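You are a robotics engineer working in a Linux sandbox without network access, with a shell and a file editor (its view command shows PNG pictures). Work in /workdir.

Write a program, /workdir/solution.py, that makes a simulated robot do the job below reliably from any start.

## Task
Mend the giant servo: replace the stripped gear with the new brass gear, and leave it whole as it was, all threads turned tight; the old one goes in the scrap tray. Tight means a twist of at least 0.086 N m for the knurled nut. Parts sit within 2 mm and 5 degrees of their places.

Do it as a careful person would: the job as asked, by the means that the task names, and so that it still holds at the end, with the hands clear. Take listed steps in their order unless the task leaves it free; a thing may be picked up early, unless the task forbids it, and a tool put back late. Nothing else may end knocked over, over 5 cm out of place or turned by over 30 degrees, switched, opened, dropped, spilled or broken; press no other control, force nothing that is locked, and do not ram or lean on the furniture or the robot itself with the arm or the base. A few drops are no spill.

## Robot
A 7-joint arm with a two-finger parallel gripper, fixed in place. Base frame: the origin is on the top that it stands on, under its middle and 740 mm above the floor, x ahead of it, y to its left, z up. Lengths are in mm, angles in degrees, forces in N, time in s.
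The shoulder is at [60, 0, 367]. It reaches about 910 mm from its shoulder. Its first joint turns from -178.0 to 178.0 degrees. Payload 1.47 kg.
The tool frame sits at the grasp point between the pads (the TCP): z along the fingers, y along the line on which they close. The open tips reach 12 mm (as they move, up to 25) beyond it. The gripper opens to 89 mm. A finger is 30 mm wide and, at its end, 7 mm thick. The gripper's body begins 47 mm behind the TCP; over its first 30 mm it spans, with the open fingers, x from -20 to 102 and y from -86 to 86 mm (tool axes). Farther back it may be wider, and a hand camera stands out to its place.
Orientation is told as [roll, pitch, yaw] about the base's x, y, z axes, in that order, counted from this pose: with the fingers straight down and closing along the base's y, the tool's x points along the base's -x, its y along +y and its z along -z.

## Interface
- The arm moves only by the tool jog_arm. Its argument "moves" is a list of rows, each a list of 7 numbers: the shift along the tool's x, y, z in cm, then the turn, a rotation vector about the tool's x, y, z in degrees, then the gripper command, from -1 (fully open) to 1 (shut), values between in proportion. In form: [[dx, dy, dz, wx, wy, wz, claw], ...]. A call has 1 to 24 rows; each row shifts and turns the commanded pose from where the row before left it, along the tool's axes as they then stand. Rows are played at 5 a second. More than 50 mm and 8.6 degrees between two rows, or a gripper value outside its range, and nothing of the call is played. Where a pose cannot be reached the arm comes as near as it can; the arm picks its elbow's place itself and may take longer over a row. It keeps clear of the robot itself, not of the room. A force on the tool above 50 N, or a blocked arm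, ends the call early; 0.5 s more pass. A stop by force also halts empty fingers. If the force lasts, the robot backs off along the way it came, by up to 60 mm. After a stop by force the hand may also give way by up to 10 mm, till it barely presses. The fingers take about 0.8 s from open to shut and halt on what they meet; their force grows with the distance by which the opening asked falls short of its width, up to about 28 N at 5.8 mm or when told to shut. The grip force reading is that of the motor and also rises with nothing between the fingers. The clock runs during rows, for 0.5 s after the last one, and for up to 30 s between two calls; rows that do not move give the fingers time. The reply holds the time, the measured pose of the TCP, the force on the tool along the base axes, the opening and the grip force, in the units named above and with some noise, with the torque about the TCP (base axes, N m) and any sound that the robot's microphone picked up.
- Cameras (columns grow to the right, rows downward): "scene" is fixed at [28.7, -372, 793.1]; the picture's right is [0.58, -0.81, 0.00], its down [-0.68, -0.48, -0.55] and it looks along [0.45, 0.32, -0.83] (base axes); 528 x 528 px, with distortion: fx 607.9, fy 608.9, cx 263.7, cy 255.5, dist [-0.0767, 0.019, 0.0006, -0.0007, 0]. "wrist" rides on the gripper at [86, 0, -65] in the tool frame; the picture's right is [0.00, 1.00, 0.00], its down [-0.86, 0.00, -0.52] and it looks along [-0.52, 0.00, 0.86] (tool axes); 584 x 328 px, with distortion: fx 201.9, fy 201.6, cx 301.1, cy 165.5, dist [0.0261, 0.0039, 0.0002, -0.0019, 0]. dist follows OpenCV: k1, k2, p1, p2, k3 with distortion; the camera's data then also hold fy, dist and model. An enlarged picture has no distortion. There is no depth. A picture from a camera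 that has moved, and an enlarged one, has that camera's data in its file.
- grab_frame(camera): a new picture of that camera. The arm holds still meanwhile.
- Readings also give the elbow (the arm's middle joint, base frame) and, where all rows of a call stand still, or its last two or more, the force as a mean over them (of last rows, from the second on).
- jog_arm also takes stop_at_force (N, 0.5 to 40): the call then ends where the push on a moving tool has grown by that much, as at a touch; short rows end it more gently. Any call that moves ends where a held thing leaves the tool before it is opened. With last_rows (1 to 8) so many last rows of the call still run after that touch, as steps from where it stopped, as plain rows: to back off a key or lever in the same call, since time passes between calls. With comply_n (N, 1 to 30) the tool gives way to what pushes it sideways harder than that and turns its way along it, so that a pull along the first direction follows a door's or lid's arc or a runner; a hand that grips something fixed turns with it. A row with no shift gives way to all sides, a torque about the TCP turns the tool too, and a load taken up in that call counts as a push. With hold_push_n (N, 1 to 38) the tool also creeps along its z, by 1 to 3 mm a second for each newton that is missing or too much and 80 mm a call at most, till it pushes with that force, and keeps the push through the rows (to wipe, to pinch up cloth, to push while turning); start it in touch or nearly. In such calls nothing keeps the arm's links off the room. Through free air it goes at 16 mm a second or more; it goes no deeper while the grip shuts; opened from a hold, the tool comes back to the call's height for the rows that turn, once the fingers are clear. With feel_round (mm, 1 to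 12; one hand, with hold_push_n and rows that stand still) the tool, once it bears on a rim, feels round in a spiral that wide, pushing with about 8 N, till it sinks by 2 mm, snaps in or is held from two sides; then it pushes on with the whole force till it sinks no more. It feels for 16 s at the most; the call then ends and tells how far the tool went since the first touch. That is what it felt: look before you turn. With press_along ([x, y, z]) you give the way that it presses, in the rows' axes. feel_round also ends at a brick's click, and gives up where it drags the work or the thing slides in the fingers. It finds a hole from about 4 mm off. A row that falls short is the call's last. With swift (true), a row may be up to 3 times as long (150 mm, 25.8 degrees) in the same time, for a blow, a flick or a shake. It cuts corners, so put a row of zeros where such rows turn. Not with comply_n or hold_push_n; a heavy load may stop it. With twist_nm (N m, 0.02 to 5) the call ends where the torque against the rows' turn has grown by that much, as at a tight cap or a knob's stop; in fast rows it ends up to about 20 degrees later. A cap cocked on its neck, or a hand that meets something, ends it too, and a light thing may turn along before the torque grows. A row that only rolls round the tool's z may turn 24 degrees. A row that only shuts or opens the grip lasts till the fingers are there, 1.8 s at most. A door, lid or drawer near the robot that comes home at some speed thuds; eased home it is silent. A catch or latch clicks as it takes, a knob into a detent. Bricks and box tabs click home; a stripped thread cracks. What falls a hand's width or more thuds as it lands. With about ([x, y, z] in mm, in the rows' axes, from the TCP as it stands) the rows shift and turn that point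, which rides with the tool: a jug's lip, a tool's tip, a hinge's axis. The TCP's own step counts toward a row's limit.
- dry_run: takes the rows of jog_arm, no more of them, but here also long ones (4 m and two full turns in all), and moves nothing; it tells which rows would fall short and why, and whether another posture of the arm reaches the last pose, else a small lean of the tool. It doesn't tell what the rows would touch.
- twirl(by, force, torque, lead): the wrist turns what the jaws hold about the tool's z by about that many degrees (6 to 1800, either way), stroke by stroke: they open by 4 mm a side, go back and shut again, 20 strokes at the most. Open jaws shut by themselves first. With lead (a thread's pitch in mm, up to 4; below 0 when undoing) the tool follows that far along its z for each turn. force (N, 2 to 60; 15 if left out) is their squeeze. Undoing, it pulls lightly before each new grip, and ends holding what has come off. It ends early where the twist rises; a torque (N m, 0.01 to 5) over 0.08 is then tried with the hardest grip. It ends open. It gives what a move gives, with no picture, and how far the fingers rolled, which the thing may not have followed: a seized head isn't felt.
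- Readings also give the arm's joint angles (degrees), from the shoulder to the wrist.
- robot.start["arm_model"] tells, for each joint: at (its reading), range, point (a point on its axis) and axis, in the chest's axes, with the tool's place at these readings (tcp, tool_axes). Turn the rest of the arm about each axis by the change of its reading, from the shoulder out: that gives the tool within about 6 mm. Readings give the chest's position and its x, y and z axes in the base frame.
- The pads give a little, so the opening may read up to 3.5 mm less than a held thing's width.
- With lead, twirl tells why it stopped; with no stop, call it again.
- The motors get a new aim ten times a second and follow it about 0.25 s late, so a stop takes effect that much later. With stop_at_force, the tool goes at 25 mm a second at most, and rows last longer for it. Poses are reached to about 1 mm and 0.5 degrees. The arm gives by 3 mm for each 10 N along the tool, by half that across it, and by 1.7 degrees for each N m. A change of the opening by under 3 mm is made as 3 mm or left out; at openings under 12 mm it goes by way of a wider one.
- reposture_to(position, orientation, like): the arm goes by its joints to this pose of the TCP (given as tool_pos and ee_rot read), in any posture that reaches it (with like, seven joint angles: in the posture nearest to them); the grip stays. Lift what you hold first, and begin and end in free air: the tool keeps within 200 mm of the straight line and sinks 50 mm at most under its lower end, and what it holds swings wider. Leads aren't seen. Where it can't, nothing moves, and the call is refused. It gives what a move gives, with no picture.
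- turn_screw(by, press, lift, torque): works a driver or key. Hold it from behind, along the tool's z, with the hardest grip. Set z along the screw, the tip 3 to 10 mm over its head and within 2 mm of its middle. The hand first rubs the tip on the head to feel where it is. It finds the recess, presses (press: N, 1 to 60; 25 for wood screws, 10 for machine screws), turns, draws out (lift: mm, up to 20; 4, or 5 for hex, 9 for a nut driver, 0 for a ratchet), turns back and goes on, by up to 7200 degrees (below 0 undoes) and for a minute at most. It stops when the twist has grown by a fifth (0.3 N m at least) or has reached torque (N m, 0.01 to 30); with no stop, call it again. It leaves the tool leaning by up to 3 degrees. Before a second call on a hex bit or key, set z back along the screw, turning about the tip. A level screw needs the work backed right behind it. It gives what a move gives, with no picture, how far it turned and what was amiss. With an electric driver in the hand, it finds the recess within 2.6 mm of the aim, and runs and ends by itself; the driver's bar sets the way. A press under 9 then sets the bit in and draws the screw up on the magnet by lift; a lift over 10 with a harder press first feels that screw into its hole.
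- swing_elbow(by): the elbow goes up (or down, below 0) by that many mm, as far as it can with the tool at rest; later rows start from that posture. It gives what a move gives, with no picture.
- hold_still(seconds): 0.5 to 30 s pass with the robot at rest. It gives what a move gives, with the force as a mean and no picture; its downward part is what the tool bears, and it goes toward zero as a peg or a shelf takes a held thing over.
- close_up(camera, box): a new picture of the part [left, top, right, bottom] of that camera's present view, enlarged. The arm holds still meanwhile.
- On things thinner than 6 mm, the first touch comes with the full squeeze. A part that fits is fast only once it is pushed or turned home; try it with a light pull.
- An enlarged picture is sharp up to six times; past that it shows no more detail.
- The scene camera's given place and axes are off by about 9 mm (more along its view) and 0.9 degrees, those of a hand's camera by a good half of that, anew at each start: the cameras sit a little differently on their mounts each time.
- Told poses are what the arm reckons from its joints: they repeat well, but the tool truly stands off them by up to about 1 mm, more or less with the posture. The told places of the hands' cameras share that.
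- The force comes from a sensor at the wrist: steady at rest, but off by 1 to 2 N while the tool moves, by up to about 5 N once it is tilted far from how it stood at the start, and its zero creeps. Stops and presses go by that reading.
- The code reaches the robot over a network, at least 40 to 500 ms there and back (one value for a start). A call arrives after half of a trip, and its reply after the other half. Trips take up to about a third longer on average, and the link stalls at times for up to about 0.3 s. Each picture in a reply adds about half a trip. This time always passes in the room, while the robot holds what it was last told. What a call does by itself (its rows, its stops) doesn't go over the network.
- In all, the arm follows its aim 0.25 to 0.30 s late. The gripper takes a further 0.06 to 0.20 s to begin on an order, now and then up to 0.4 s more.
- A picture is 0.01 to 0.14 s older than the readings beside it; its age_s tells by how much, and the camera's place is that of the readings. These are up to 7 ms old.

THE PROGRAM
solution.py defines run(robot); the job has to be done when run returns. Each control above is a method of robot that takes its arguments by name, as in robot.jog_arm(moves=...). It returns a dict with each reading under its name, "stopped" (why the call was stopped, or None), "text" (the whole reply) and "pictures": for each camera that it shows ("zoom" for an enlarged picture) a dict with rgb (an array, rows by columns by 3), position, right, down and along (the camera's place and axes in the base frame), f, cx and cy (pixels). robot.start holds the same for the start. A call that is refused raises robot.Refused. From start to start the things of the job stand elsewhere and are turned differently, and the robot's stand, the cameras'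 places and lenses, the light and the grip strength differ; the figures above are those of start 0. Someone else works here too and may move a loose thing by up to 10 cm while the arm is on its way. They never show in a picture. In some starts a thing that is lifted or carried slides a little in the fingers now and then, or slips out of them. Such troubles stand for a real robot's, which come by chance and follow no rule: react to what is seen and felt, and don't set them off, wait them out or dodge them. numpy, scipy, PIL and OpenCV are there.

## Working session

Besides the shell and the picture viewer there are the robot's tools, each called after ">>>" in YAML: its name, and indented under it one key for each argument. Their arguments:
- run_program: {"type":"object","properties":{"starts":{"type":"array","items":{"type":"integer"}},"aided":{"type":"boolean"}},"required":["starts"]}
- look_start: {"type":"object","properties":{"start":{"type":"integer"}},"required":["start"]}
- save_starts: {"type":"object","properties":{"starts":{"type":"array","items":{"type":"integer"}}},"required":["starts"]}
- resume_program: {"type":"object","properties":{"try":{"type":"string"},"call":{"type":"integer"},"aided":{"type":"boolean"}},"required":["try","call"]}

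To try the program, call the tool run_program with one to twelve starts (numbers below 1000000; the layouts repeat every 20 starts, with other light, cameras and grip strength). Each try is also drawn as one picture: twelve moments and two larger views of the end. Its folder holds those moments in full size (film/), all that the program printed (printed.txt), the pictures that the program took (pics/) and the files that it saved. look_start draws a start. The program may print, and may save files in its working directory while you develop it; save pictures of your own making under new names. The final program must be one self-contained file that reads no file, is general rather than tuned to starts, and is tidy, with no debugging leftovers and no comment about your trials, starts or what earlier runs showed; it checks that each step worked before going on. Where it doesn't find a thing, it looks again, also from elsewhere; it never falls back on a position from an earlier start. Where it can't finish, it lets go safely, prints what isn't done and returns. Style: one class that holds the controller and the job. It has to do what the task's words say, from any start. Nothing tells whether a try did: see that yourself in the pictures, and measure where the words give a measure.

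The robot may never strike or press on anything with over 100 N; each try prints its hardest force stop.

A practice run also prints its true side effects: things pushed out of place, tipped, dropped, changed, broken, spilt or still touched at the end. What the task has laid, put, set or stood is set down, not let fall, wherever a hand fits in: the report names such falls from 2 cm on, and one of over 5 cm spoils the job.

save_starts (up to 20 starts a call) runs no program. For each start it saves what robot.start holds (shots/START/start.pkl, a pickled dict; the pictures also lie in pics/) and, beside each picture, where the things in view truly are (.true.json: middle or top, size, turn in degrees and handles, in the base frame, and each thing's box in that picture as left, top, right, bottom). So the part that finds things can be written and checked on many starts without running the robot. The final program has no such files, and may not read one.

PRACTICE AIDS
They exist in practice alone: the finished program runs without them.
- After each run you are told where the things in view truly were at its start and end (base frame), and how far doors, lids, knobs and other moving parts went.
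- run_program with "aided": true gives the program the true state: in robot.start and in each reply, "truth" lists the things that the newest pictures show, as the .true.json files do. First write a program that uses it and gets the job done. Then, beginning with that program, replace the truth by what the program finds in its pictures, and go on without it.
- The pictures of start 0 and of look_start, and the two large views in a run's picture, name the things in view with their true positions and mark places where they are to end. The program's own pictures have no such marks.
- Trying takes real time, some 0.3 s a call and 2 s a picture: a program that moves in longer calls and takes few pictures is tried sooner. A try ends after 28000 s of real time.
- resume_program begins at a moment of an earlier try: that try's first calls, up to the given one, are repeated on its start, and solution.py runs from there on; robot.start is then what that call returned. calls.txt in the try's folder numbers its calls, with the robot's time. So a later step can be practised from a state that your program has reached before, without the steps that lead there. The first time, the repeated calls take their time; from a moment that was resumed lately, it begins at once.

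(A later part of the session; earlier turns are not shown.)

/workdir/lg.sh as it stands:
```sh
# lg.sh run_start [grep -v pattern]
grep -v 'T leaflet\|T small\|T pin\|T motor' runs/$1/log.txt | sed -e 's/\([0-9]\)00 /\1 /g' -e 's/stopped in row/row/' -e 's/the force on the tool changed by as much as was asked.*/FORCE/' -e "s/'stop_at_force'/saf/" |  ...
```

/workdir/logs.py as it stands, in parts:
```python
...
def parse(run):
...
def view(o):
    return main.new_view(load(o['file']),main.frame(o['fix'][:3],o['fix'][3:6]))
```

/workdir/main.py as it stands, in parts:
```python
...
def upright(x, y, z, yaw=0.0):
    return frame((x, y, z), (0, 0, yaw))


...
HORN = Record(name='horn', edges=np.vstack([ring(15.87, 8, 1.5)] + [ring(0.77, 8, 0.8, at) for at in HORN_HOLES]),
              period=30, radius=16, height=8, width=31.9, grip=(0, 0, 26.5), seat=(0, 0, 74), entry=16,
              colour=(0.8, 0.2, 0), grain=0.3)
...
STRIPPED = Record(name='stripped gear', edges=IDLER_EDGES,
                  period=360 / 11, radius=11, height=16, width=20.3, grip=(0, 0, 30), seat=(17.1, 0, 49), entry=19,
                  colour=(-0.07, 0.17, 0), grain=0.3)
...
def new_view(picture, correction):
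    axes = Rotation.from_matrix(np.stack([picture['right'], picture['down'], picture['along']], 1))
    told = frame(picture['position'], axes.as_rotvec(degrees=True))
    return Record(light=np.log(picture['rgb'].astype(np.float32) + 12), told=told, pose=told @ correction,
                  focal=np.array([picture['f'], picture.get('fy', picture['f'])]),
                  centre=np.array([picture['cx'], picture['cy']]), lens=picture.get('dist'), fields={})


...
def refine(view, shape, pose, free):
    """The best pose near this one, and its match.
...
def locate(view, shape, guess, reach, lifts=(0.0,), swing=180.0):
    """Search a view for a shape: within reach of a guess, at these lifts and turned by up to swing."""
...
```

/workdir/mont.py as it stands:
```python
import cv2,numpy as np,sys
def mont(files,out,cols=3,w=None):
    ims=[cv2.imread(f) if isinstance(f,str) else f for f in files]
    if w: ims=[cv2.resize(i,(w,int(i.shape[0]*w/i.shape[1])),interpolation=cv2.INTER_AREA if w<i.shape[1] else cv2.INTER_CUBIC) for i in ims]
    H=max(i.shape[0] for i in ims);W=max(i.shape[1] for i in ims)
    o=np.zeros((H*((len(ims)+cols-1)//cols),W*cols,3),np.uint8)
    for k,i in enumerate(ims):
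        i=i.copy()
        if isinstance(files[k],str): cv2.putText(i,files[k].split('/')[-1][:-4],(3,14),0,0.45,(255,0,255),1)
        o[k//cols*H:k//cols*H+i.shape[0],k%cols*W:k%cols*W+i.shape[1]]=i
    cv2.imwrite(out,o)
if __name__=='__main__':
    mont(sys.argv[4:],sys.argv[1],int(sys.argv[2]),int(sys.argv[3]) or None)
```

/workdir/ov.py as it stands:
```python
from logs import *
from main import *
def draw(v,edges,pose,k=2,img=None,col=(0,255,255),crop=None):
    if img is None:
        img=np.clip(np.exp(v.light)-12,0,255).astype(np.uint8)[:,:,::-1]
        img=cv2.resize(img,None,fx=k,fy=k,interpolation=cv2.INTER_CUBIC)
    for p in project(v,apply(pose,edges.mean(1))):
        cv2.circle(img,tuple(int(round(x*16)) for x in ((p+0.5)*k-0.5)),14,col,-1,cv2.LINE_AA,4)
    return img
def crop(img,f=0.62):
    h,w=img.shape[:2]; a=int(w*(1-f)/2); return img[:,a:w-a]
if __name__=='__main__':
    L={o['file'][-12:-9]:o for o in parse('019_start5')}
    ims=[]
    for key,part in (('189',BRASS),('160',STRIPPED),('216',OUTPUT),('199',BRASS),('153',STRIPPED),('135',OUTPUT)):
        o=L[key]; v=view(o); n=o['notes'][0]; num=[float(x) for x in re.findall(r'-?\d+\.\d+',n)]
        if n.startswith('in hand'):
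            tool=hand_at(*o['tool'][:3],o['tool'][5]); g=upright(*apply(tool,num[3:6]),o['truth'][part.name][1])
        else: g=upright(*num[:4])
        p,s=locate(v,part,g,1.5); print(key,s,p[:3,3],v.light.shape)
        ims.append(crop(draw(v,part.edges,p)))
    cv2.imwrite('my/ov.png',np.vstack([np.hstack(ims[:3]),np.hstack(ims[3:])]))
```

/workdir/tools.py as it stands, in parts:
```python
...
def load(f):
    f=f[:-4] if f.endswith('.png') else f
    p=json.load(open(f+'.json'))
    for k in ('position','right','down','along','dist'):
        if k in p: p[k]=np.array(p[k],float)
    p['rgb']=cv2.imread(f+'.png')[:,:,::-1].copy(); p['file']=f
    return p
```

```bash
cd /workdir && bash lg.sh 025_start27 200 | grep -v ' T ' | head -50; python3 mont.py my/a.png 2 700 runs/025_start27/pics/000_scene.png runs/025_start27/pics/000_wrist.png $(ls runs/025_start27/pics/*zoom.png | head -4)
```

```text
    #1 5.4 jog 24  [391.5, 61.4, 291.4] [-0.3, -0.2, 160.5] F [0.1, -0.1, -0.1] Tz 0.0 gap 88.9 0.0 J7 25.2   
    #2 9.5 jog 17  [417.5, -76.4, 298.3] [0.0, 0.0, 19.6] F [0.4, 0.1, 0.3] Tz -0.010 gap 88.9 0.1 J7 141.8   
    #3 close_up wrist real 7 
horn [411.41 -47.86 80.00 | -10.0 t0.0] 0.257
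    #4 17.1 jog 1  [414.0, -55.1, 300.2] [0.0, -0.3, 22.6] F [0.1, 0.0, -0.1] Tz 0.0 gap 88.9 0.1 J7 140.8   
    #5 close_up wrist real 25 
horn [413.94 -46.87 80.00 | -3.8 t0.0] 0.253
    #6 26.1 jog 8  [552.2, 207.0, 299.7] [0.3, 0.0, 50.6] F [0.0, -0.2, -0.2] Tz 0.0 gap 88.9 0.0 J7 160.5   
    #7 close_up wrist real 38 
horn [538.84 236.35 80.00 | -8.3 t0.0] 0.226
    #8 36.6 jog 16  [430.9, 1.3, 380.2] [0.2, 0.3, 179.8] F [0.2, 0.1, 0.0] Tz 0.0 gap 88.9 0.0 J7 -6.6   
    #9 grab_frame scene real 51 
    #10 grab_frame wrist real 52 
    #11 38.3 jog 3  [416.4, -77.8, 299.3] [-0.1, -0.1, 180.0] F [0.0, -0.1, -0.2] Tz 0.0 gap 88.9 0.1 J7 -16.5   
    #12 close_up wrist real 54 
horn [416.89 -55.32 80.00 | 0.0 t0.0] 0.255
    #13 44.8 jog 1  [422.0, -53.9, 300.7] [0.1, 0.0, 179.9] F [-0.1, 0.1, -0.2] Tz 0.0 gap 88.9 0.1 J7 -13.1   
    #14 close_up wrist real 65 
horn [416.23 -56.08 80.00 | 0.1 t0.0] 0.247
    #15 53.9 jog 8  [551.6, 207.1, 299.0] [0.1, 0.0, 179.9] F [0.1, 0.1, 0.0] Tz 0.0 gap 88.9 0.0 J7 30.5   
    #16 close_up wrist real 78 
horn [526.63 237.91 68.00 | 10.2 t0.0] 0.225
    #17 62.6 jog 8  [275.5, 329.7, 381.1] [0.0, 0.0, -129.9] F [0.0, 0.3, 0.3] Tz 0.020 gap 88.9 0.2 J7 -8.3   
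    #18 grab_frame scene real 91 
    #19 grab_frame wrist real 92 
    #20 66.8 jog 11  [416.8, -75.4, 299.5] [0.0, 0.0, -130.0] F [0.0, -0.2, -0.1] Tz -0.010 gap 88.9 0.0 J7 -62.0   
    #21 close_up wrist real 96 
horn [420.66 -53.14 80.00 | 3.7 t0.0] 0.269
    #22 74.4 jog 1  [425.5, -65.5, 300.1] [-0.1, 0.0, -130.0] F [-0.1, -0.1, -0.1] Tz 0.0 gap 88.9 0.2 J7 -60.5   
    #23 close_up wrist real 107 
horn [419.49 -53.35 80.00 | 0.0 t0.0] 0.281
    #24 82.4 jog 8  [551.7, 208.7, 299.3] [-0.1, -0.2, -130.0] F [0.2, -0.1, 0.1] Tz -0.010 gap 88.9 0.1 J7 -23.3   
    #25 close_up wrist real 117 
horn [544.12 222.53 68.00 | -17.3 t0.0] 0.114
    #26 92.2 jog 16  [275.8, -330.0, 378.6] [0.0, 0.1, 129.9] F [0.3, 0.1, -0.2] Tz 0.0 gap 88.9 0.1 J7 -1.9   
    #27 grab_frame scene real 129 
    #28 grab_frame wrist real 130 
    #29 95.0 jog 8  [416.3, -75.9, 300.5] [0.2, 0.1, 130.0] F [-0.1, -0.1, -0.3] Tz 0.0 gap 88.9 0.0 J7 35.5   
    #30 close_up wrist real 132 
horn [413.26 -54.39 80.00 | -2.4 t0.0] 0.277
    #31 102.2 jog 1  [416.9, -52.0, 300.4] [-0.1, 0.0, 130.0] F [0.1, 0.0, -0.2] Tz 0.0 gap 88.9 0.1 J7 38.1   
    #32 close_up wrist real 145 
horn [413.45 -54.52 80.00 | -3.3 t0.0] 0.277
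    #33 110.9 jog 8  [552.0, 207.8, 301.3] [0.0, -0.1, 130.0] F [0.1, -0.3, -0.2] Tz -0.010 gap 88.9 0.1 J7 78.4   
    #34 close_up wrist real 160 
horn [524.87 225.60 80.00 | 14.0 t0.0] 0.204
    #35 123.0 jog 23  [-73.5, -424.3, 375.7] [-0.1, -0.1, 80.3] F [0.2, 0.1, -0.3] Tz 0.0 gap 88.9 0.0 J7 28.9   
    #36 grab_frame scene real 176 
    #37 grab_frame wrist real 177 
    #38 128.2 jog 16  [416.4, -78.2, 301.1] [-0.1, -0.2, 80.3] F [0.1, 0.1, -0.3] Tz -0.010 gap 88.9 0.1 J7 93.7   
```

View /workdir/my/a.png

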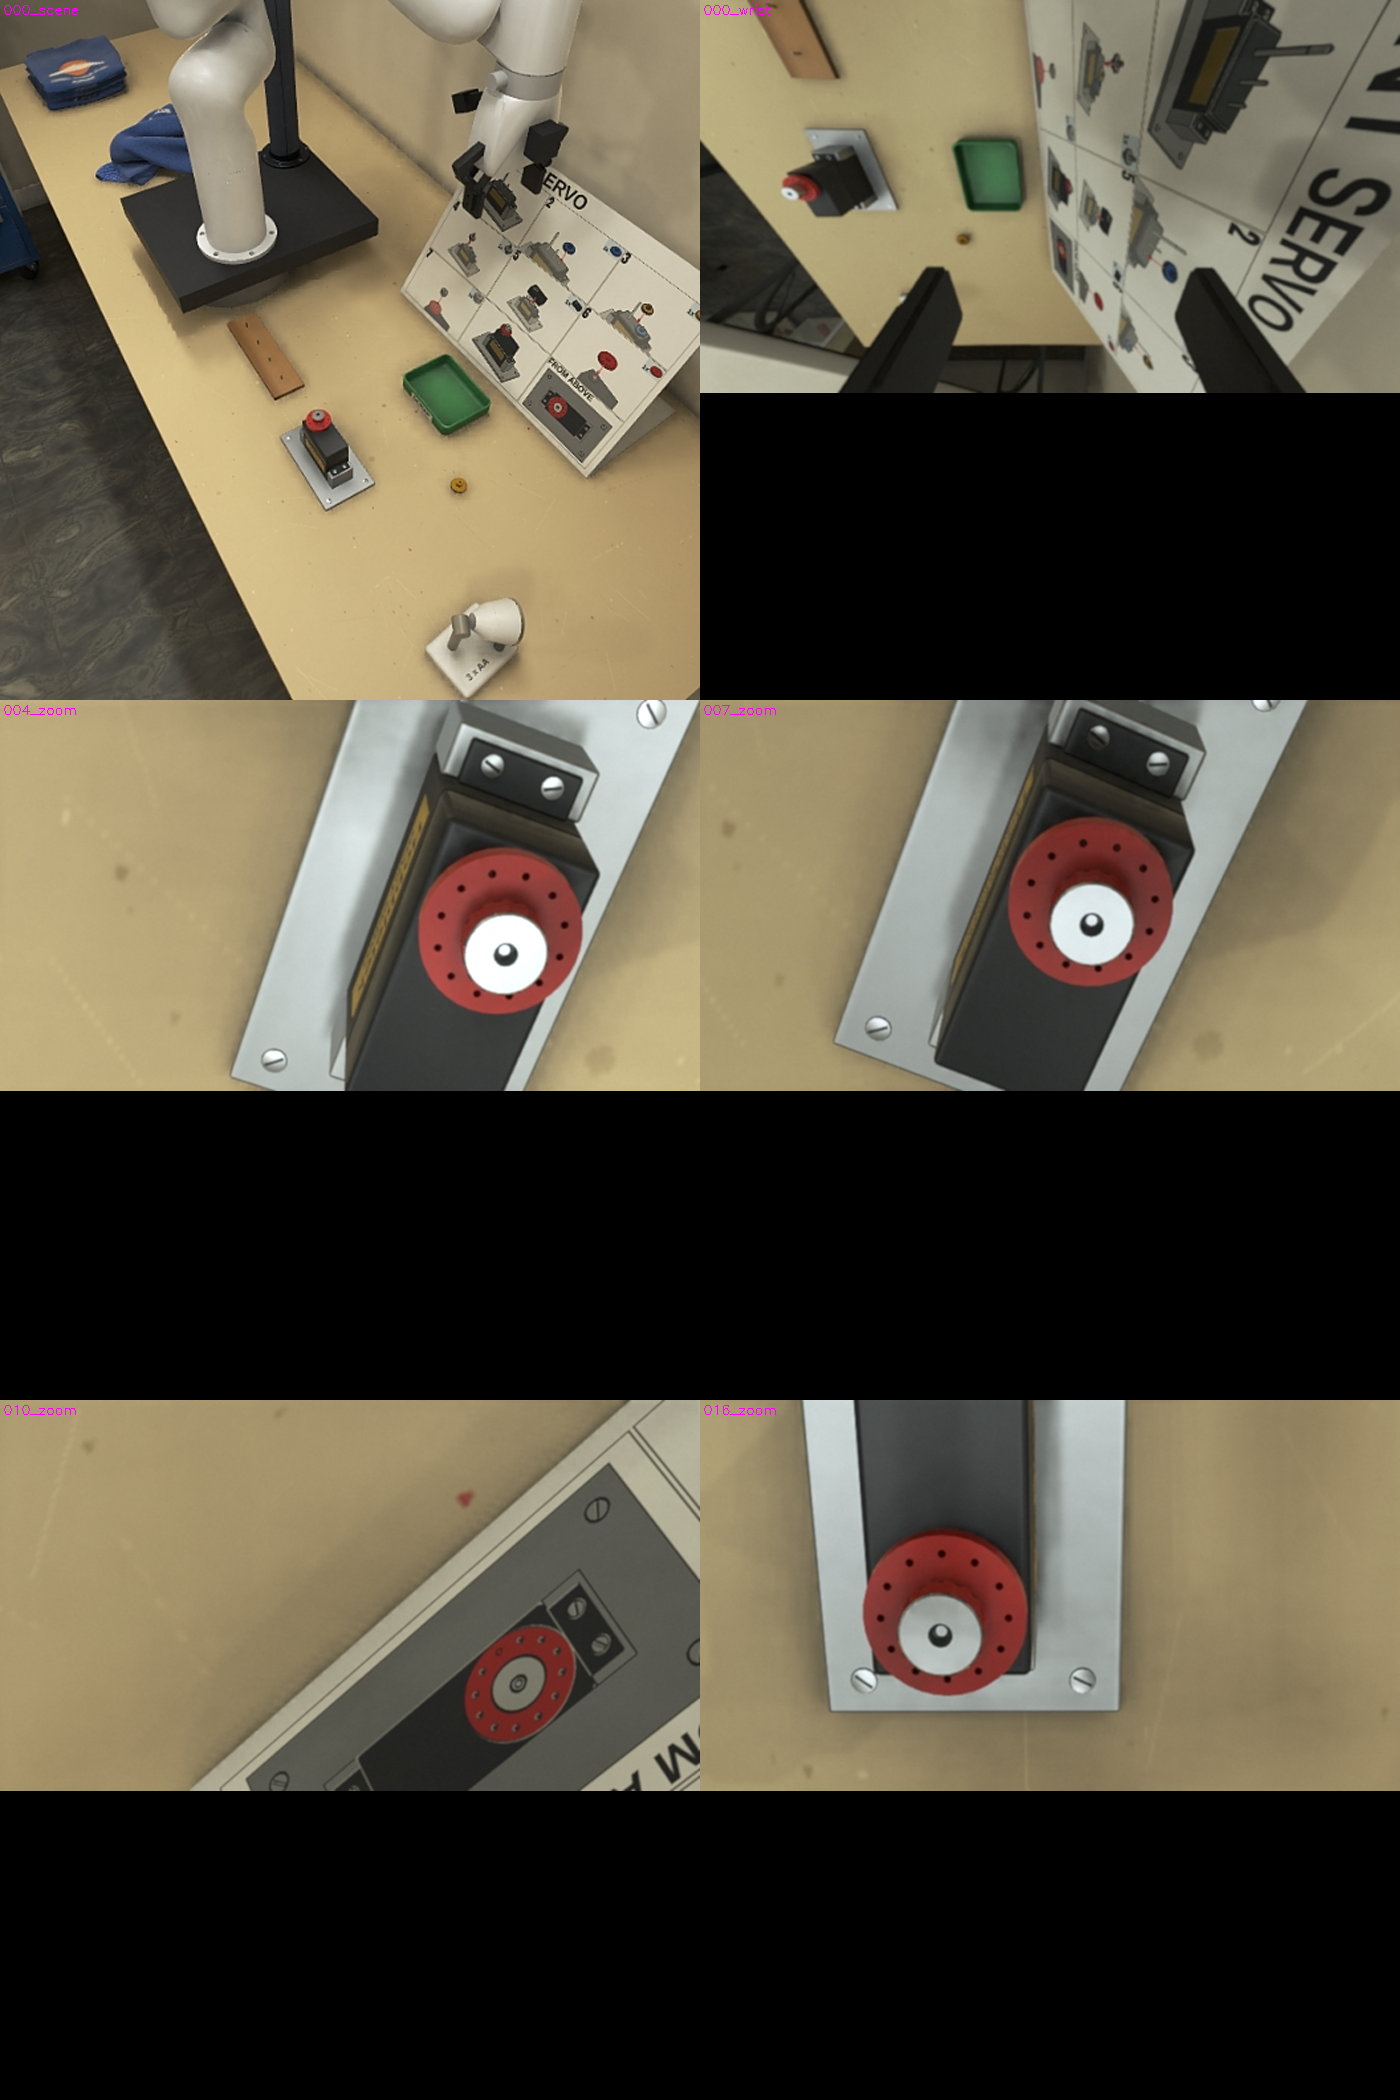

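```bash
cd /workdir && bash lg.sh 025_start27 220 | grep -v ' T ' | sed -n 50,80p | grep -v 'close_up\|grab\|^horn'; cat > t19.py <<'EOF'
from ov import *
for n in ('004','007','016'):
    v=new_view(load(f'runs/025_start27/pics/{n}_zoom.png'),np.eye(4))
    for lifts in ((-6,0,6),(-18,-12,-6,0,6,12,18)):
        p,s=locate(v,HORN,upright(414,-52,74),14,lifts); p2,s2=refine(v,HORN,p,(0,1,2,5))
        print(n,np.round(p[:3,3],1),round(s,2),np.round(p2[:3,3],1),round(s2,2))
EOF
python3 t19.py; grep -h '^calib' runs/02[25]_start*/log.txt | awk 'NR%6==0' | cut -c1-90
```

```text
    #38 128.2 jog 16  [416.4, -78.2, 301.1] [-0.1, -0.2, 80.3] F [0.1, 0.1, -0.3] Tz -0.010 gap 88.9 0.1 J7 93.7   
    #40 136.6 jog 8  [553.1, 207.5, 298.5] [0.3, 0.3, 80.1] F [0.3, 0.2, -0.1] Tz -0.010 gap 88.9 0.0 J7 122.5   
    #42 144.7 jog 3  [527.4, 320.9, 300.1] [-0.3, -0.1, 80.0] F [0.1, 0.1, -0.3] Tz 0.0 gap 88.9 0.2 J7 135.3   
    #44 154.4 jog 24  [238.7, 365.0, 340.4] [-1.1, -0.4, 177.4] F [0.2, -0.2, -0.4] Tz -0.010 gap 88.9 0.0 J7 62.6  row 14: the force on the tool passed its limit at 50 N (the readings are from after the stop); the  
    #47 158.7 jog 12  [417.2, -74.8, 302.8] [0.4, 0.2, 177.5] F [-0.1, 0.0, -0.3] Tz 0.0 gap 88.9 0.1 J7 2.8   
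    #49 168.2 jog 8  [552.5, 205.2, 299.7] [-0.1, -0.2, 177.4] F [0.0, -0.1, -0.3] Tz 0.0 gap 88.9 0.1 J7 21.9   
    #51 175.6 jog 3  [526.0, 321.7, 300.1] [0.1, 0.3, 177.4] F [0.2, 0.0, -0.2] Tz 0.0 gap 88.9 0.0 J7 33.7   
GAVE UP the servo was not found
004 [411.4 -47.9  80. ] 0.26 [407.6 -51.   98.7] 0.34
004 [409.9 -49.1  92. ] 0.65 [410.2 -48.9  91.2] 0.65
007 [413.9 -46.9  80. ] 0.25 [410.  -48.7  90.9] 0.64
007 [409.7 -48.9  92. ] 0.65 [410.  -48.7  91. ] 0.66
016 [418.9 -56.1  80. ] 0.25 [420.  -56.2  89.2] 0.6
016 [420.8 -56.4  92. ] 0.59 [420.  -56.2  89.3] 0.63
calib [2.27, 2.13, -9.48, -0.14, 0.1, 0.07, 463.0, -102.25, -0.13] 5.062
calib [3.07, -3.42, 0.72, 0.24, 0.12, -0.26, 413.26, -51.85, 0.14] 5.703
calib [-5.84, -1.22, 3.17, -0.34, 0.18, -0.04, 47.56, -613.65, 0.25] 5.779
calib [-3.25, 0.42, -1.61, -0.24, -0.34, -0.21, 468.25, -398.97, 14.95] 4.622
calib [0.99, -1.73, 3.93, -0.0, 0.28, 0.33, 463.1, -152.32, 0.21] 6.039
calib [-1.19, 2.0, -5.04, 0.16, -0.32, -0.07, 363.31, -151.53, 0.07] 3.795
calib [0.07, -0.1, 3.09, -0.25, -0.06, -0.28, 399.42, 397.24, 14.88] 4.018
calib [0.07, -1.02, 6.16, -0.06, -0.2, 0.34, 413.79, -1.29, -0.18] 10.219
calib [0.46, -2.13, 0.22, 0.03, -0.14, -0.3, 413.29, -101.67, -0.05] 3.815
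calib [-0.42, 3.4, -4.65, -0.27, -0.5, -0.62, 613.35, 48.62, -0.2] 5.854
calib [-0.6, 1.44, 9.69, 0.01, -0.02, -0.09, 462.95, -151.49, -0.23] 4.348
calib [-0.27, -0.16, 0.13, -0.22, 0.09, 0.12, 414.96, -152.02, -0.54] 6.707
calib [-6.11, -1.27, 3.22, -0.38, 0.23, -0.12, 47.53, -613.65, 0.39] 5.584
calib [-0.46, -2.88, 5.32, -0.01, 0.59, -0.38, 413.72, -52.55, 0.13] 5.488
calib [-0.99, -5.1, 10.39, -0.3, 0.05, -0.07, 413.84, -52.49, 0.13] 4.057
calib [1.35, 2.19, -2.97, -0.2, 0.33, -0.18, 413.02, -151.44, -0.14] 5.683
calib [-1.41, -2.21, -1.16, 0.43, 0.25, 0.16, 513.43, -52.48, -0.09] 4.863
calib [-0.29, -0.61, 4.85, -0.25, -0.24, -0.31, 464.17, -203.13, 0.24] 4.484
calib [1.11, -3.86, -1.47, -0.32, -0.26, 0.05, 414.54, -202.29, -0.13] 5.366
calib [1.86, -1.63, 9.07, -0.59, 0.39, -0.36, 365.08, -151.71, 0.26] 5.192
calib [0.36, -1.06, 6.18, -0.09, -0.27, 0.47, 413.7, -1.25, -0.27] 10.449
```

```bash
cd /workdir && bash lg.sh 025_start23 200 | sed -n '/=== pick stripped/,$p' | head -12; bash lg.sh 025_start32 220 | sed -n '/=== pick stripped/,$p' | head -75
```

```text
=== pick stripped gear
    #150 234.9 jog 5  [431.3, -151.4, 134.6] [-0.2, 0.1, -179.9] F [-0.1, -0.1, 0.3] Tz 0.010 gap 32.0 0.1 J7 -23.3   
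    #151 235.7 jog 1  [431.1, -151.4, 122.7] [-0.1, 0.0, -179.9] F [0.4, -0.1, 0.3] Tz 0.0 gap 32.0 0.1 J7 -23.3   
    #152 close_up wrist real 331 
resight [0.13, 0.01] 0.684
    #153 close_up wrist real 332 
on servo stripped gear [431.02 -151.51 50.40 | -20.5 t0.0] 0.415 rel [0.84 -0.19 1.40 | -20.4 t0.0]
    #154 237.8 jog 6  [431.0, -150.4, 299.9] [-0.1, 0.1, -180.0] F [0.1, 0.0, -0.3] Tz -0.010 gap 32.0 0.1 J7 -21.6   
    #155 238.8 jog 2  [391.2, -150.6, 299.7] [0.4, -0.2, 179.6] F [0.4, -0.1, -0.2] Tz 0.0 gap 32.0 0.0 J7 -22.4   
    #156 grab_frame wrist real 335 
spots [0.43, 369.58, -184.29] [0.39, 489.58, -115.29] [0.33, 423.58, -181.29] [0.37, 369.58, -116.79] [0.36, 489.58, -185.79] [0.32, 422.08, -119.79]
    #157 240.8 jog 6  [370.0, -183.6, 134.5] [-0.1, 0.1, -135.4] F [-0.1, -0.4, 0.0] Tz 0.0 gap 32.0 0.1 J7 -76.8   
=== pick stripped gear
    #144 231.5 jog 3  [481.6, -201.7, 135.4] [0.1, -0.1, -179.4] F [0.0, 0.1, -0.3] Tz -0.010 gap 31.9 0.0 J7 -29.9   
    #145 232.5 jog 1  [480.6, -203.1, 123.3] [0.1, -0.3, -179.9] F [-0.3, 0.2, 0.0] Tz -0.010 gap 31.9 0.0 J7 -29.9   
    #146 close_up wrist real 333 
resight [-0.44, 0.11] 0.708
    #147 close_up wrist real 334 
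on servo stripped gear [481.19 -203.09 49.60 | -20.1 t0.0] 0.592 rel [0.36 0.07 0.60 | -20.4 t0.0]
    #148 235.7 jog 8 {saf: 4} [480.7, -202.0, 85.2] [0.2, 0.2, -179.9] F [0.1, 0.3, 0.1] Tz 0.0 gap 31.9 0.1 J7 -31.2   
    #149 237.0 jog 3 {saf: 4} [480.4, -202.7, 77.9] [-0.3, 0.3, -179.4] F [0.1, 0.0, 0.0] Tz 0.0 gap 31.9 0.1 J7 -32.6   
    #150 238.4 jog 1  [481.8, -202.4, 79.3] [-0.4, -0.1, -179.4] F [-0.09, 0.49, 0.65] Tz -0.010 gap 20.5 27.7 J7 -32.3   
        T stripped gear [481.0, -202.0, 57.0] 0.0 1
    #151 239.9 jog 4  [480.6, -203.0, 99.7] [-0.4, -0.2, -179.4] F [-0.3, 0.2, -0.2] Tz 0.010 gap 20.5 27.8 J7 -31.7   
        T stripped gear [480.0, -203.0, 78.0] 0.0 1
    #152 241.3 jog 2  [480.5, -202.4, 136.3] [-0.3, 0.0, -179.5] F [0.0, 0.4, -0.3] Tz 0.0 gap 20.5 28.0 J7 -30.4   
        T stripped gear [480.0, -202.0, 114.0] 0.0 1
    #153 close_up wrist real 343 
in hand stripped gear was [-1.02, 0.0, 30.3] now [-0.73, 0.01, 30.3] yaw -0.235 0.871 full [-0.99, 0.13, 30.53] [-0.49, -0.01, -0.26] 0.874
taught stripped gear [0.20 0.30 0.00 | -0.2 t0.0]
    #154 grab_frame wrist real 345 
    #155 244.2 jog 6  [437.4, -1.9, 134.2] [0.3, -0.1, -179.5] F [0.1, 0.2, -0.1] Tz -0.010 gap 0.0 22.9 J7 -0.4 {'heard': 'thud'} row 6: the held thing left the tool; the commanded pose is now the measured one 
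        T stripped gear [451.0, -59.0, 8.0] 0.0 0
    #156 245.6 jog 1  [437.4, -2.0, 134.1] [0.2, -0.1, -179.5] F [0.14, 0.16, -0.1] Tz -0.010 gap 31.9 0.1 J7 -0.5   
    #157 246.6 jog 1  [437.6, -2.0, 135.3] [0.2, -0.1, -179.5] F [-0.1, 0.1, 0.1] Tz -0.010 gap 31.9 0.0 J7 -0.5   
SETBACK the stripped gear slipped out of the fingers
=== pick stripped gear
    #158 249.6 jog 11  [435.8, -2.0, 135.3] [0.0, 0.1, 90.6] F [-0.2, 0.2, 0.2] Tz 0.0 gap 31.9 0.1 J7 88.2   
    #159 close_up wrist real 352 
find stripped gear [426.97 4.93 7.00 | -7.7 t0.0] 0.164
    #160 252.2 jog 6  [436.0, -1.5, 299.4] [-0.1, 0.1, 90.5] F [-0.2, 0.1, -0.3] Tz -0.010 gap 31.9 0.1 J7 91.2   
    #161 255.2 jog 11  [396.7, -2.5, 300.4] [0.2, -0.1, -179.7] F [0.1, 0.1, 0.0] Tz -0.010 gap 31.9 0.0 J7 7.5   
    #162 grab_frame wrist real 358 
spots [0.9, 451.74, -57.75] [0.56, 369.24, 66.75] [0.35, 436.74, 27.75] [0.46, 421.74, -164.25] [0.26, 520.74, -33.75] [0.47, 421.74, -231.75]
    #163 258.5 jog 11  [452.5, -56.4, 135.6] [0.0, -0.4, 90.3] F [0.2, 0.4, 0.2] Tz 0.0 gap 31.9 0.1 J7 76.7   
    #164 close_up wrist real 362 
find stripped gear [451.27 -59.64 0.00 | -20.1 t0.0] 0.918
    #165 grab_frame wrist real 364 
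plan [451.27 -59.64 0.00 | -20.1 t0.0] board None tray [481.74 0.75 4.00 | 180.0 t0.0] yaw 78.303 cost 0.736
    #166 260.8 jog 2  [450.4, -58.9, 134.4] [0.0, 0.1, 78.3] F [0.1, 0.3, 0.1] Tz 0.0 gap 31.9 0.1 J7 88.9   
    #167 262.4 jog 4  [451.2, -58.6, 54.2] [0.1, 0.1, 78.5] F [-0.1, 0.2, 0.0] Tz 0.0 gap 31.9 0.0 J7 79.9   
    #168 close_up wrist real 367 
near [451.31 -60.12 0.00 | -20.1 t0.0] 0.835
    #169 264.1 jog 4 {saf: 4} [452.0, -59.1, 50.4] [0.1, 0.1, 78.4] F [-0.2, 0.2, 1.1] Tz 0.0 gap 31.9 0.5 J7 79.4  row 3: FORCE
    #170 265.1 jog 1  [452.0, -59.1, 50.5] [0.1, 0.1, 78.4] F [-0.04, 0.1, 0.83] Tz 0.0 gap 31.9 0.4 J7 79.4   
SETBACK the stripped gear could not be gripped
=== pick stripped gear
    #171 266.6 jog 3  [450.9, -59.7, 135.3] [0.0, 0.1, 78.4] F [0.0, 0.2, -0.2] Tz -0.010 gap 31.9 0.1 J7 88.4   
    #172 267.6 jog 1  [451.1, -58.6, 134.9] [0.0, 0.1, 78.4] F [0.1, 0.4, -0.2] Tz -0.010 gap 31.9 0.0 J7 88.5   
    #173 close_up wrist real 372 
find stripped gear [450.83 -62.92 7.00 | -20.1 t0.0] 0.923
    #174 grab_frame wrist real 374 
plan [451.48 -59.73 0.00 | -20.1 t0.0] board None tray [483.24 0.75 4.00 | 180.0 t0.0] yaw 108.255 cost 1.108
    #175 270.5 jog 4  [451.5, -59.4, 134.8] [0.0, -0.1, 108.1] F [0.0, 0.1, 0.0] Tz -0.010 gap 31.9 0.1 J7 59.1   
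    #176 272.1 jog 4  [451.6, -58.2, 53.3] [-0.1, 0.0, 108.1] F [0.0, -0.3, -0.2] Tz -0.010 gap 31.9 0.1 J7 51.2   
    #177 close_up wrist real 378 
near [451.12 -59.92 0.00 | -20.3 t0.0] 0.720
    #178 273.8 jog 4 {saf: 4} [451.7, -58.3, 50.2] [-0.2, 0.0, 108.0] F [-0.2, 0.6, 0.5] Tz 0.0 gap 31.9 0.0 J7 50.9  row 3: FORCE
    #179 274.7 jog 1  [451.7, -58.4, 50.3] [-0.2, 0.0, 108.0] F [0.0, 0.65, 0.36] Tz 0.0 gap 31.9 0.3 J7 50.9   
SETBACK the stripped gear could not be gripped
=== pick stripped gear
    #180 276.1 jog 3  [451.5, -58.7, 134.6] [-0.2, 0.1, 108.0] F [0.3, 0.2, 0.1] Tz 0.0 gap 31.9 0.1 J7 59.1   
    #181 278.1 jog 6  [450.7, -59.4, 135.2] [0.2, -0.2, 63.2] F [0.2, 0.4, 0.1] Tz 0.0 gap 31.9 0.0 J7 102.3   
    #182 close_up wrist real 384 
find stripped gear [451.27 -60.00 0.00 | -20.2 t0.0] 0.925
    #183 grab_frame wrist real 385 
plan [451.27 -60.00 0.00 | -20.2 t0.0] board None tray [482.73 0.48 4.00 | 1.2 t0.0] yaw 42.151 cost 1.101
    #184 280.6 jog 3  [451.6, -59.5, 135.1] [0.1, 0.1, 42.2] F [0.1, 0.4, -0.1] Tz 0.0 gap 31.9 0.0 J7 123.2   
    #185 282.2 jog 4  [451.8, -59.1, 54.4] [-0.1, 0.1, 42.3] F [0.2, 0.4, 0.1] Tz 0.0 gap 31.9 0.1 J7 111.7   
    #186 close_up wrist real 389 
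near [451.36 -60.15 0.00 | -20.1 t0.0] 0.884
    #187 283.8 jog 4 {saf: 4} [450.6, -59.2, 50.3] [0.0, 0.1, 42.3] F [-0.3, 0.2, 1.1] Tz 0.010 gap 31.9 0.1 J7 111.0  row 3: FORCE
        T scrap tray [482.0, -2.0, 13.0] 0.0 0
    #188 284.8 jog 1  [450.9, -59.2, 50.4] [0.0, 0.1, 42.3] F [-0.24, 0.08, 0.92] Tz 0.010 gap 31.9 0.4 J7 111.1   
SETBACK the stripped gear could not be gripped
=== pick stripped gear
    #189 286.2 jog 3  [451.1, -58.9, 134.4] [-0.1, 0.0, 42.3] F [0.0, 0.1, 0.0] Tz 0.0 gap 31.9 0.1 J7 122.7   
```

```bash
cd /workdir && cat > t20.py <<'EOF'
from ov import *
ims=[]
for run in ('025_start23','025_start32','025_start4','025_start13','025_start20','025_start36'):
    for o in parse(run):
        if o['notes'] and o['notes'][0].startswith('on servo stripped'):
            v=view(o); num=[float(x) for x in re.findall(r'-?\d+\.\d+',o['notes'][0])]
            print(run,o['notes'][0]); ims.append(crop(draw(v,STRIPPED.edges,upright(*num[:4]),k=1),0.7)); break
cv2.imwrite('my/ov.png',np.vstack([np.hstack(ims[:3]),np.hstack(ims[3:])]))
EOF
python3 t20.py; for p in 'knurled nut' horn 'gear cover' 'output gear' 'stripped gear' 'brass gear'; do echo $p; grep -h "^on servo $p" runs/02[25]_start*/log.txt | sed 's/.*t0.0\] \([0-9.]*\) rel.*/\1/' | sort -n | tr '\n' ' ' | cut -c1-200; echo; done; grep -h '^resight\|^tab' runs/025_start{4,13,20}/log.txt | tr '\n' ';' | cut -c1-1500; grep -h ^taught runs/025*/log.txt | sort | cut -c8-50 | paste - - - 
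```

```text
025_start23 on servo stripped gear [431.02 -151.51 50.40 | -20.5 t0.0] 0.415 rel [0.84 -0.19 1.40 | -20.4 t0.0]
025_start32 on servo stripped gear [481.19 -203.09 49.60 | -20.1 t0.0] 0.592 rel [0.36 0.07 0.60 | -20.4 t0.0]
025_start4 on servo stripped gear [430.61 -1.30 49.20 | 12.4 t0.0] 0.658 rel [0.47 0.72 0.20 | 12.8 t0.0]
025_start13 on servo stripped gear [47.83 -630.93 50.00 | -109.8 t0.0] 0.634 rel [0.41 0.08 1.00 | -20.3 t0.0]
025_start20 on servo stripped gear [431.52 -52.58 50.00 | 12.1 t0.0] 0.530 rel [0.89 0.04 1.00 | 12.2 t0.0]
025_start36 on servo stripped gear [431.72 -202.29 49.20 | -20.6 t0.0] 0.567 rel [0.33 0.08 0.20 | -20.6 t0.0]
knurled nut
0.727 0.727 0.756 0.775 0.778 0.784 0.784 0.785 0.792 0.795 0.796 0.797 0.807 0.817 0.827 0.828 0.832 0.846 0.860 0.862 0.863 0.867 0.868 0.870 0.877 0.877 0.878 0.885 0.891 0.894 0.894 0.905 0.913 0.

horn
0.793 0.799 0.805 0.862 0.868 0.871 0.871 0.873 0.878 0.878 0.880 0.884 0.884 0.887 0.890 0.892 0.899 0.901 0.905 0.907 0.907 0.910 0.912 0.916 0.917 0.917 0.918 0.920 0.922 0.925 0.927 0.930 0.937 0.

gear cover
0.569 0.589 0.597 0.600 0.601 0.616 0.628 0.629 0.629 0.637 0.646 0.651 0.654 0.654 0.662 0.664 0.664 0.666 0.667 0.667 0.668 0.669 0.669 0.670 0.670 0.671 0.674 0.674 0.675 0.677 0.677 0.685 0.687 0.

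output gear
0.574 0.655 0.667 0.673 0.689 0.691 0.691 0.694 0.696 0.696 0.708 0.711 0.713 0.714 0.718 0.719 0.720 0.721 0.722 0.724 0.726 0.728 0.730 0.732 0.737 0.740 0.741 0.741 0.741 0.750 0.756 0.756 0.761 0.

stripped gear
0.415 0.530 0.534 0.548 0.554 0.563 0.567 0.569 0.592 0.617 0.619 0.619 0.625 0.627 0.628 0.632 0.634 0.635 0.643 0.658 0.669 

brass gear
0.599 0.607 0.607 0.608 0.614 0.639 0.645 0.647 0.658 0.667 0.700 0.718 0.723 0.727 0.746 0.748 0.785 

tab [53.31 0.95 34.50 | -0.0 t0.0] 0.784;table [5.25, 5.070000171661377, 4.71999979019165] brass spots [1.6, 233.7, -70.25] [1.59, 236.7, -70.25] [0.23, 470.7, 159.25] [0.21, 284.7, 22.75] [0.21, 469.2, 159.25] [0.13, 115.2, 448.75];resight [-0.04, -0.11] 0.810;resight [-0.19, -0.38] 0.786;resight [-0.12, 0.54] 0.699;resight [-0.36, -0.69] 0.791;resight [0.06, 0.0] 0.705;resight [1.35, -1.45] 0.704;resight [-0.03, -0.96] 0.805;resight [-0.36, 0.22] 0.669;resight [0.3, -0.88] 0.806;resight [-0.09, 0.44] 0.792;tab [53.19 -0.08 34.50 | 0.0 t0.0] 0.769;table [5.349999904632568, 5.230000019073486, 4.900000095367432] brass spots [1.55, -43.97, -589.65] [1.52, -43.97, -591.15] [0.77, -43.97, -589.65] [0.22, 242.53, -574.65] [0.21, 68.53, -349.65] [0.21, 476.53, -390.15];resight [-0.07, -0.1] 0.779;resight [-0.02, 0.22] 0.771;resight [-0.05, 0.07] 0.664;resight [0.27, -0.11] 0.787;resight [-0.03, 0.16] 0.688;resight [-0.34, -0.23] 0.697;resight [0.42, -0.06] 0.777;resight [-0.17, 0.19] 0.709;resight [-3.32, -2.04] 0.182;resight [0.16, -0.19] 0.788;tab [53.39 0.18 34.50 | -0.0 t0.0] 0.792;table [5.25, 5.090000152587891, 4.78000020980835] brass spots [0.79, 244.34, -125.99] [0.73, 242.84, -124.49] [0.35, -36.16, -154.49] [0.26, 292.34, 82.51] [0.25, 269.84, 39.01] [0.22, 329.84, 81.01];resight [0.24, -0.31] 0.794;resight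 [-0.42, 0.16] 0.776;resight [-0.87, -0.02] 0.597;resight [0.89, 0.15] 0.779;resight [-0.16, -0.08] 0.649;resight [0.16, -0.28] 0.686;resight [0.07, 0.21] 0.813;resight
gear cover [0.28 0.04 0.00 | 0.2 t0.0]	gear cover [0.42 -0.11 -0.00 | 0.2 t0.0]	gear cover [0.60 0.31 0.00 | 0.0 t0.0]
gear cover [0.69 0.38 0.00 | 0.1 t0.0]	gear cover [0.80 0.07 0.00 | 0.2 t0.0]	gear cover [0.81 -0.51 -0.00 | -0.0 t0.0]
gear cover [1.06 0.31 -0.00 | 0.1 t0.0]	gear cover [1.16 0.22 -0.00 | 0.2 t0.0]	gear cover [1.72 0.24 0.00 | 0.2 t0.0]
horn [-0.03 0.23 0.00 | 0.2 t0.0]	horn [-0.31 0.03 -0.00 | 0.9 t0.0]	horn [-0.38 -0.29 -0.00 | -0.2 t0.0]
horn [-0.39 0.01 0.00 | 10.3 t0.0]	horn [-0.74 -0.32 -0.00 | -0.1 t0.0]	horn [-0.78 0.09 0.00 | 0.6 t0.0]
horn [0.21 0.82 -0.00 | 0.1 t0.0]	horn [0.40 0.21 0.00 | 0.3 t0.0]	horn [0.47 0.02 0.00 | 0.1 t0.0]
knurled nut [-0.06 -0.13 9.20 | -0.0 t0.0]	knurled nut [-0.12 0.33 8.60 | 0.0 t0.0]	knurled nut [-0.12 0.51 10.10 | 0.0 t0.0]
knurled nut [-0.37 0.23 9.90 | -0.0 t0.0]	knurled nut [-0.37 0.73 9.80 | -0.0 t0.0]	knurled nut [-0.45 -0.43 9.40 | 0.0 t0.0]
knurled nut [-0.48 -0.18 8.80 | -0.0 t0.0]	knurled nut [-0.75 0.79 9.70 | 0.0 t0.0]	knurled nut [0.14 -0.17 9.40 | -0.0 t0.0]
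output gear [0.05 -0.41 0.00 | 1.2 t0.0]	output gear [0.15 0.01 0.00 | -0.1 t0.0]	output gear [0.15 0.17 -0.00 | 0.4 t0.0]
output gear [0.24 0.12 0.00 | 9.9 t0.0]	output gear [0.31 0.08 0.00 | -1.4 t0.0]	output gear [0.43 -0.14 -0.00 | 0.1 t0.0]
output gear [0.62 0.47 0.00 | 0.8 t0.0]	output gear [0.71 -0.29 0.00 | -0.4 t0.0]	output gear [1.45 0.38 -0.00 | -0.2 t0.0]
stripped gear [-0.04 -0.12 -0.00 | -0.3 t0.	stripped gear [-0.04 -0.14 -0.00 | 0.2 t0.0	stripped gear [-0.35 0.04 0.00 | 0.2 t0.0]
stripped gear [0.13 0.11 0.00 | -0.4 t0.0]	stripped gear [0.20 0.30 0.00 | -0.2 t0.0]	stripped gear [0.21 0.07 -0.00 | -0.3 t0.0]
stripped gear [0.22 -0.02 -0.00 | 0.0 t0.0]	stripped gear [0.89 0.13 -0.00 | -0.1 t0.0]	
```

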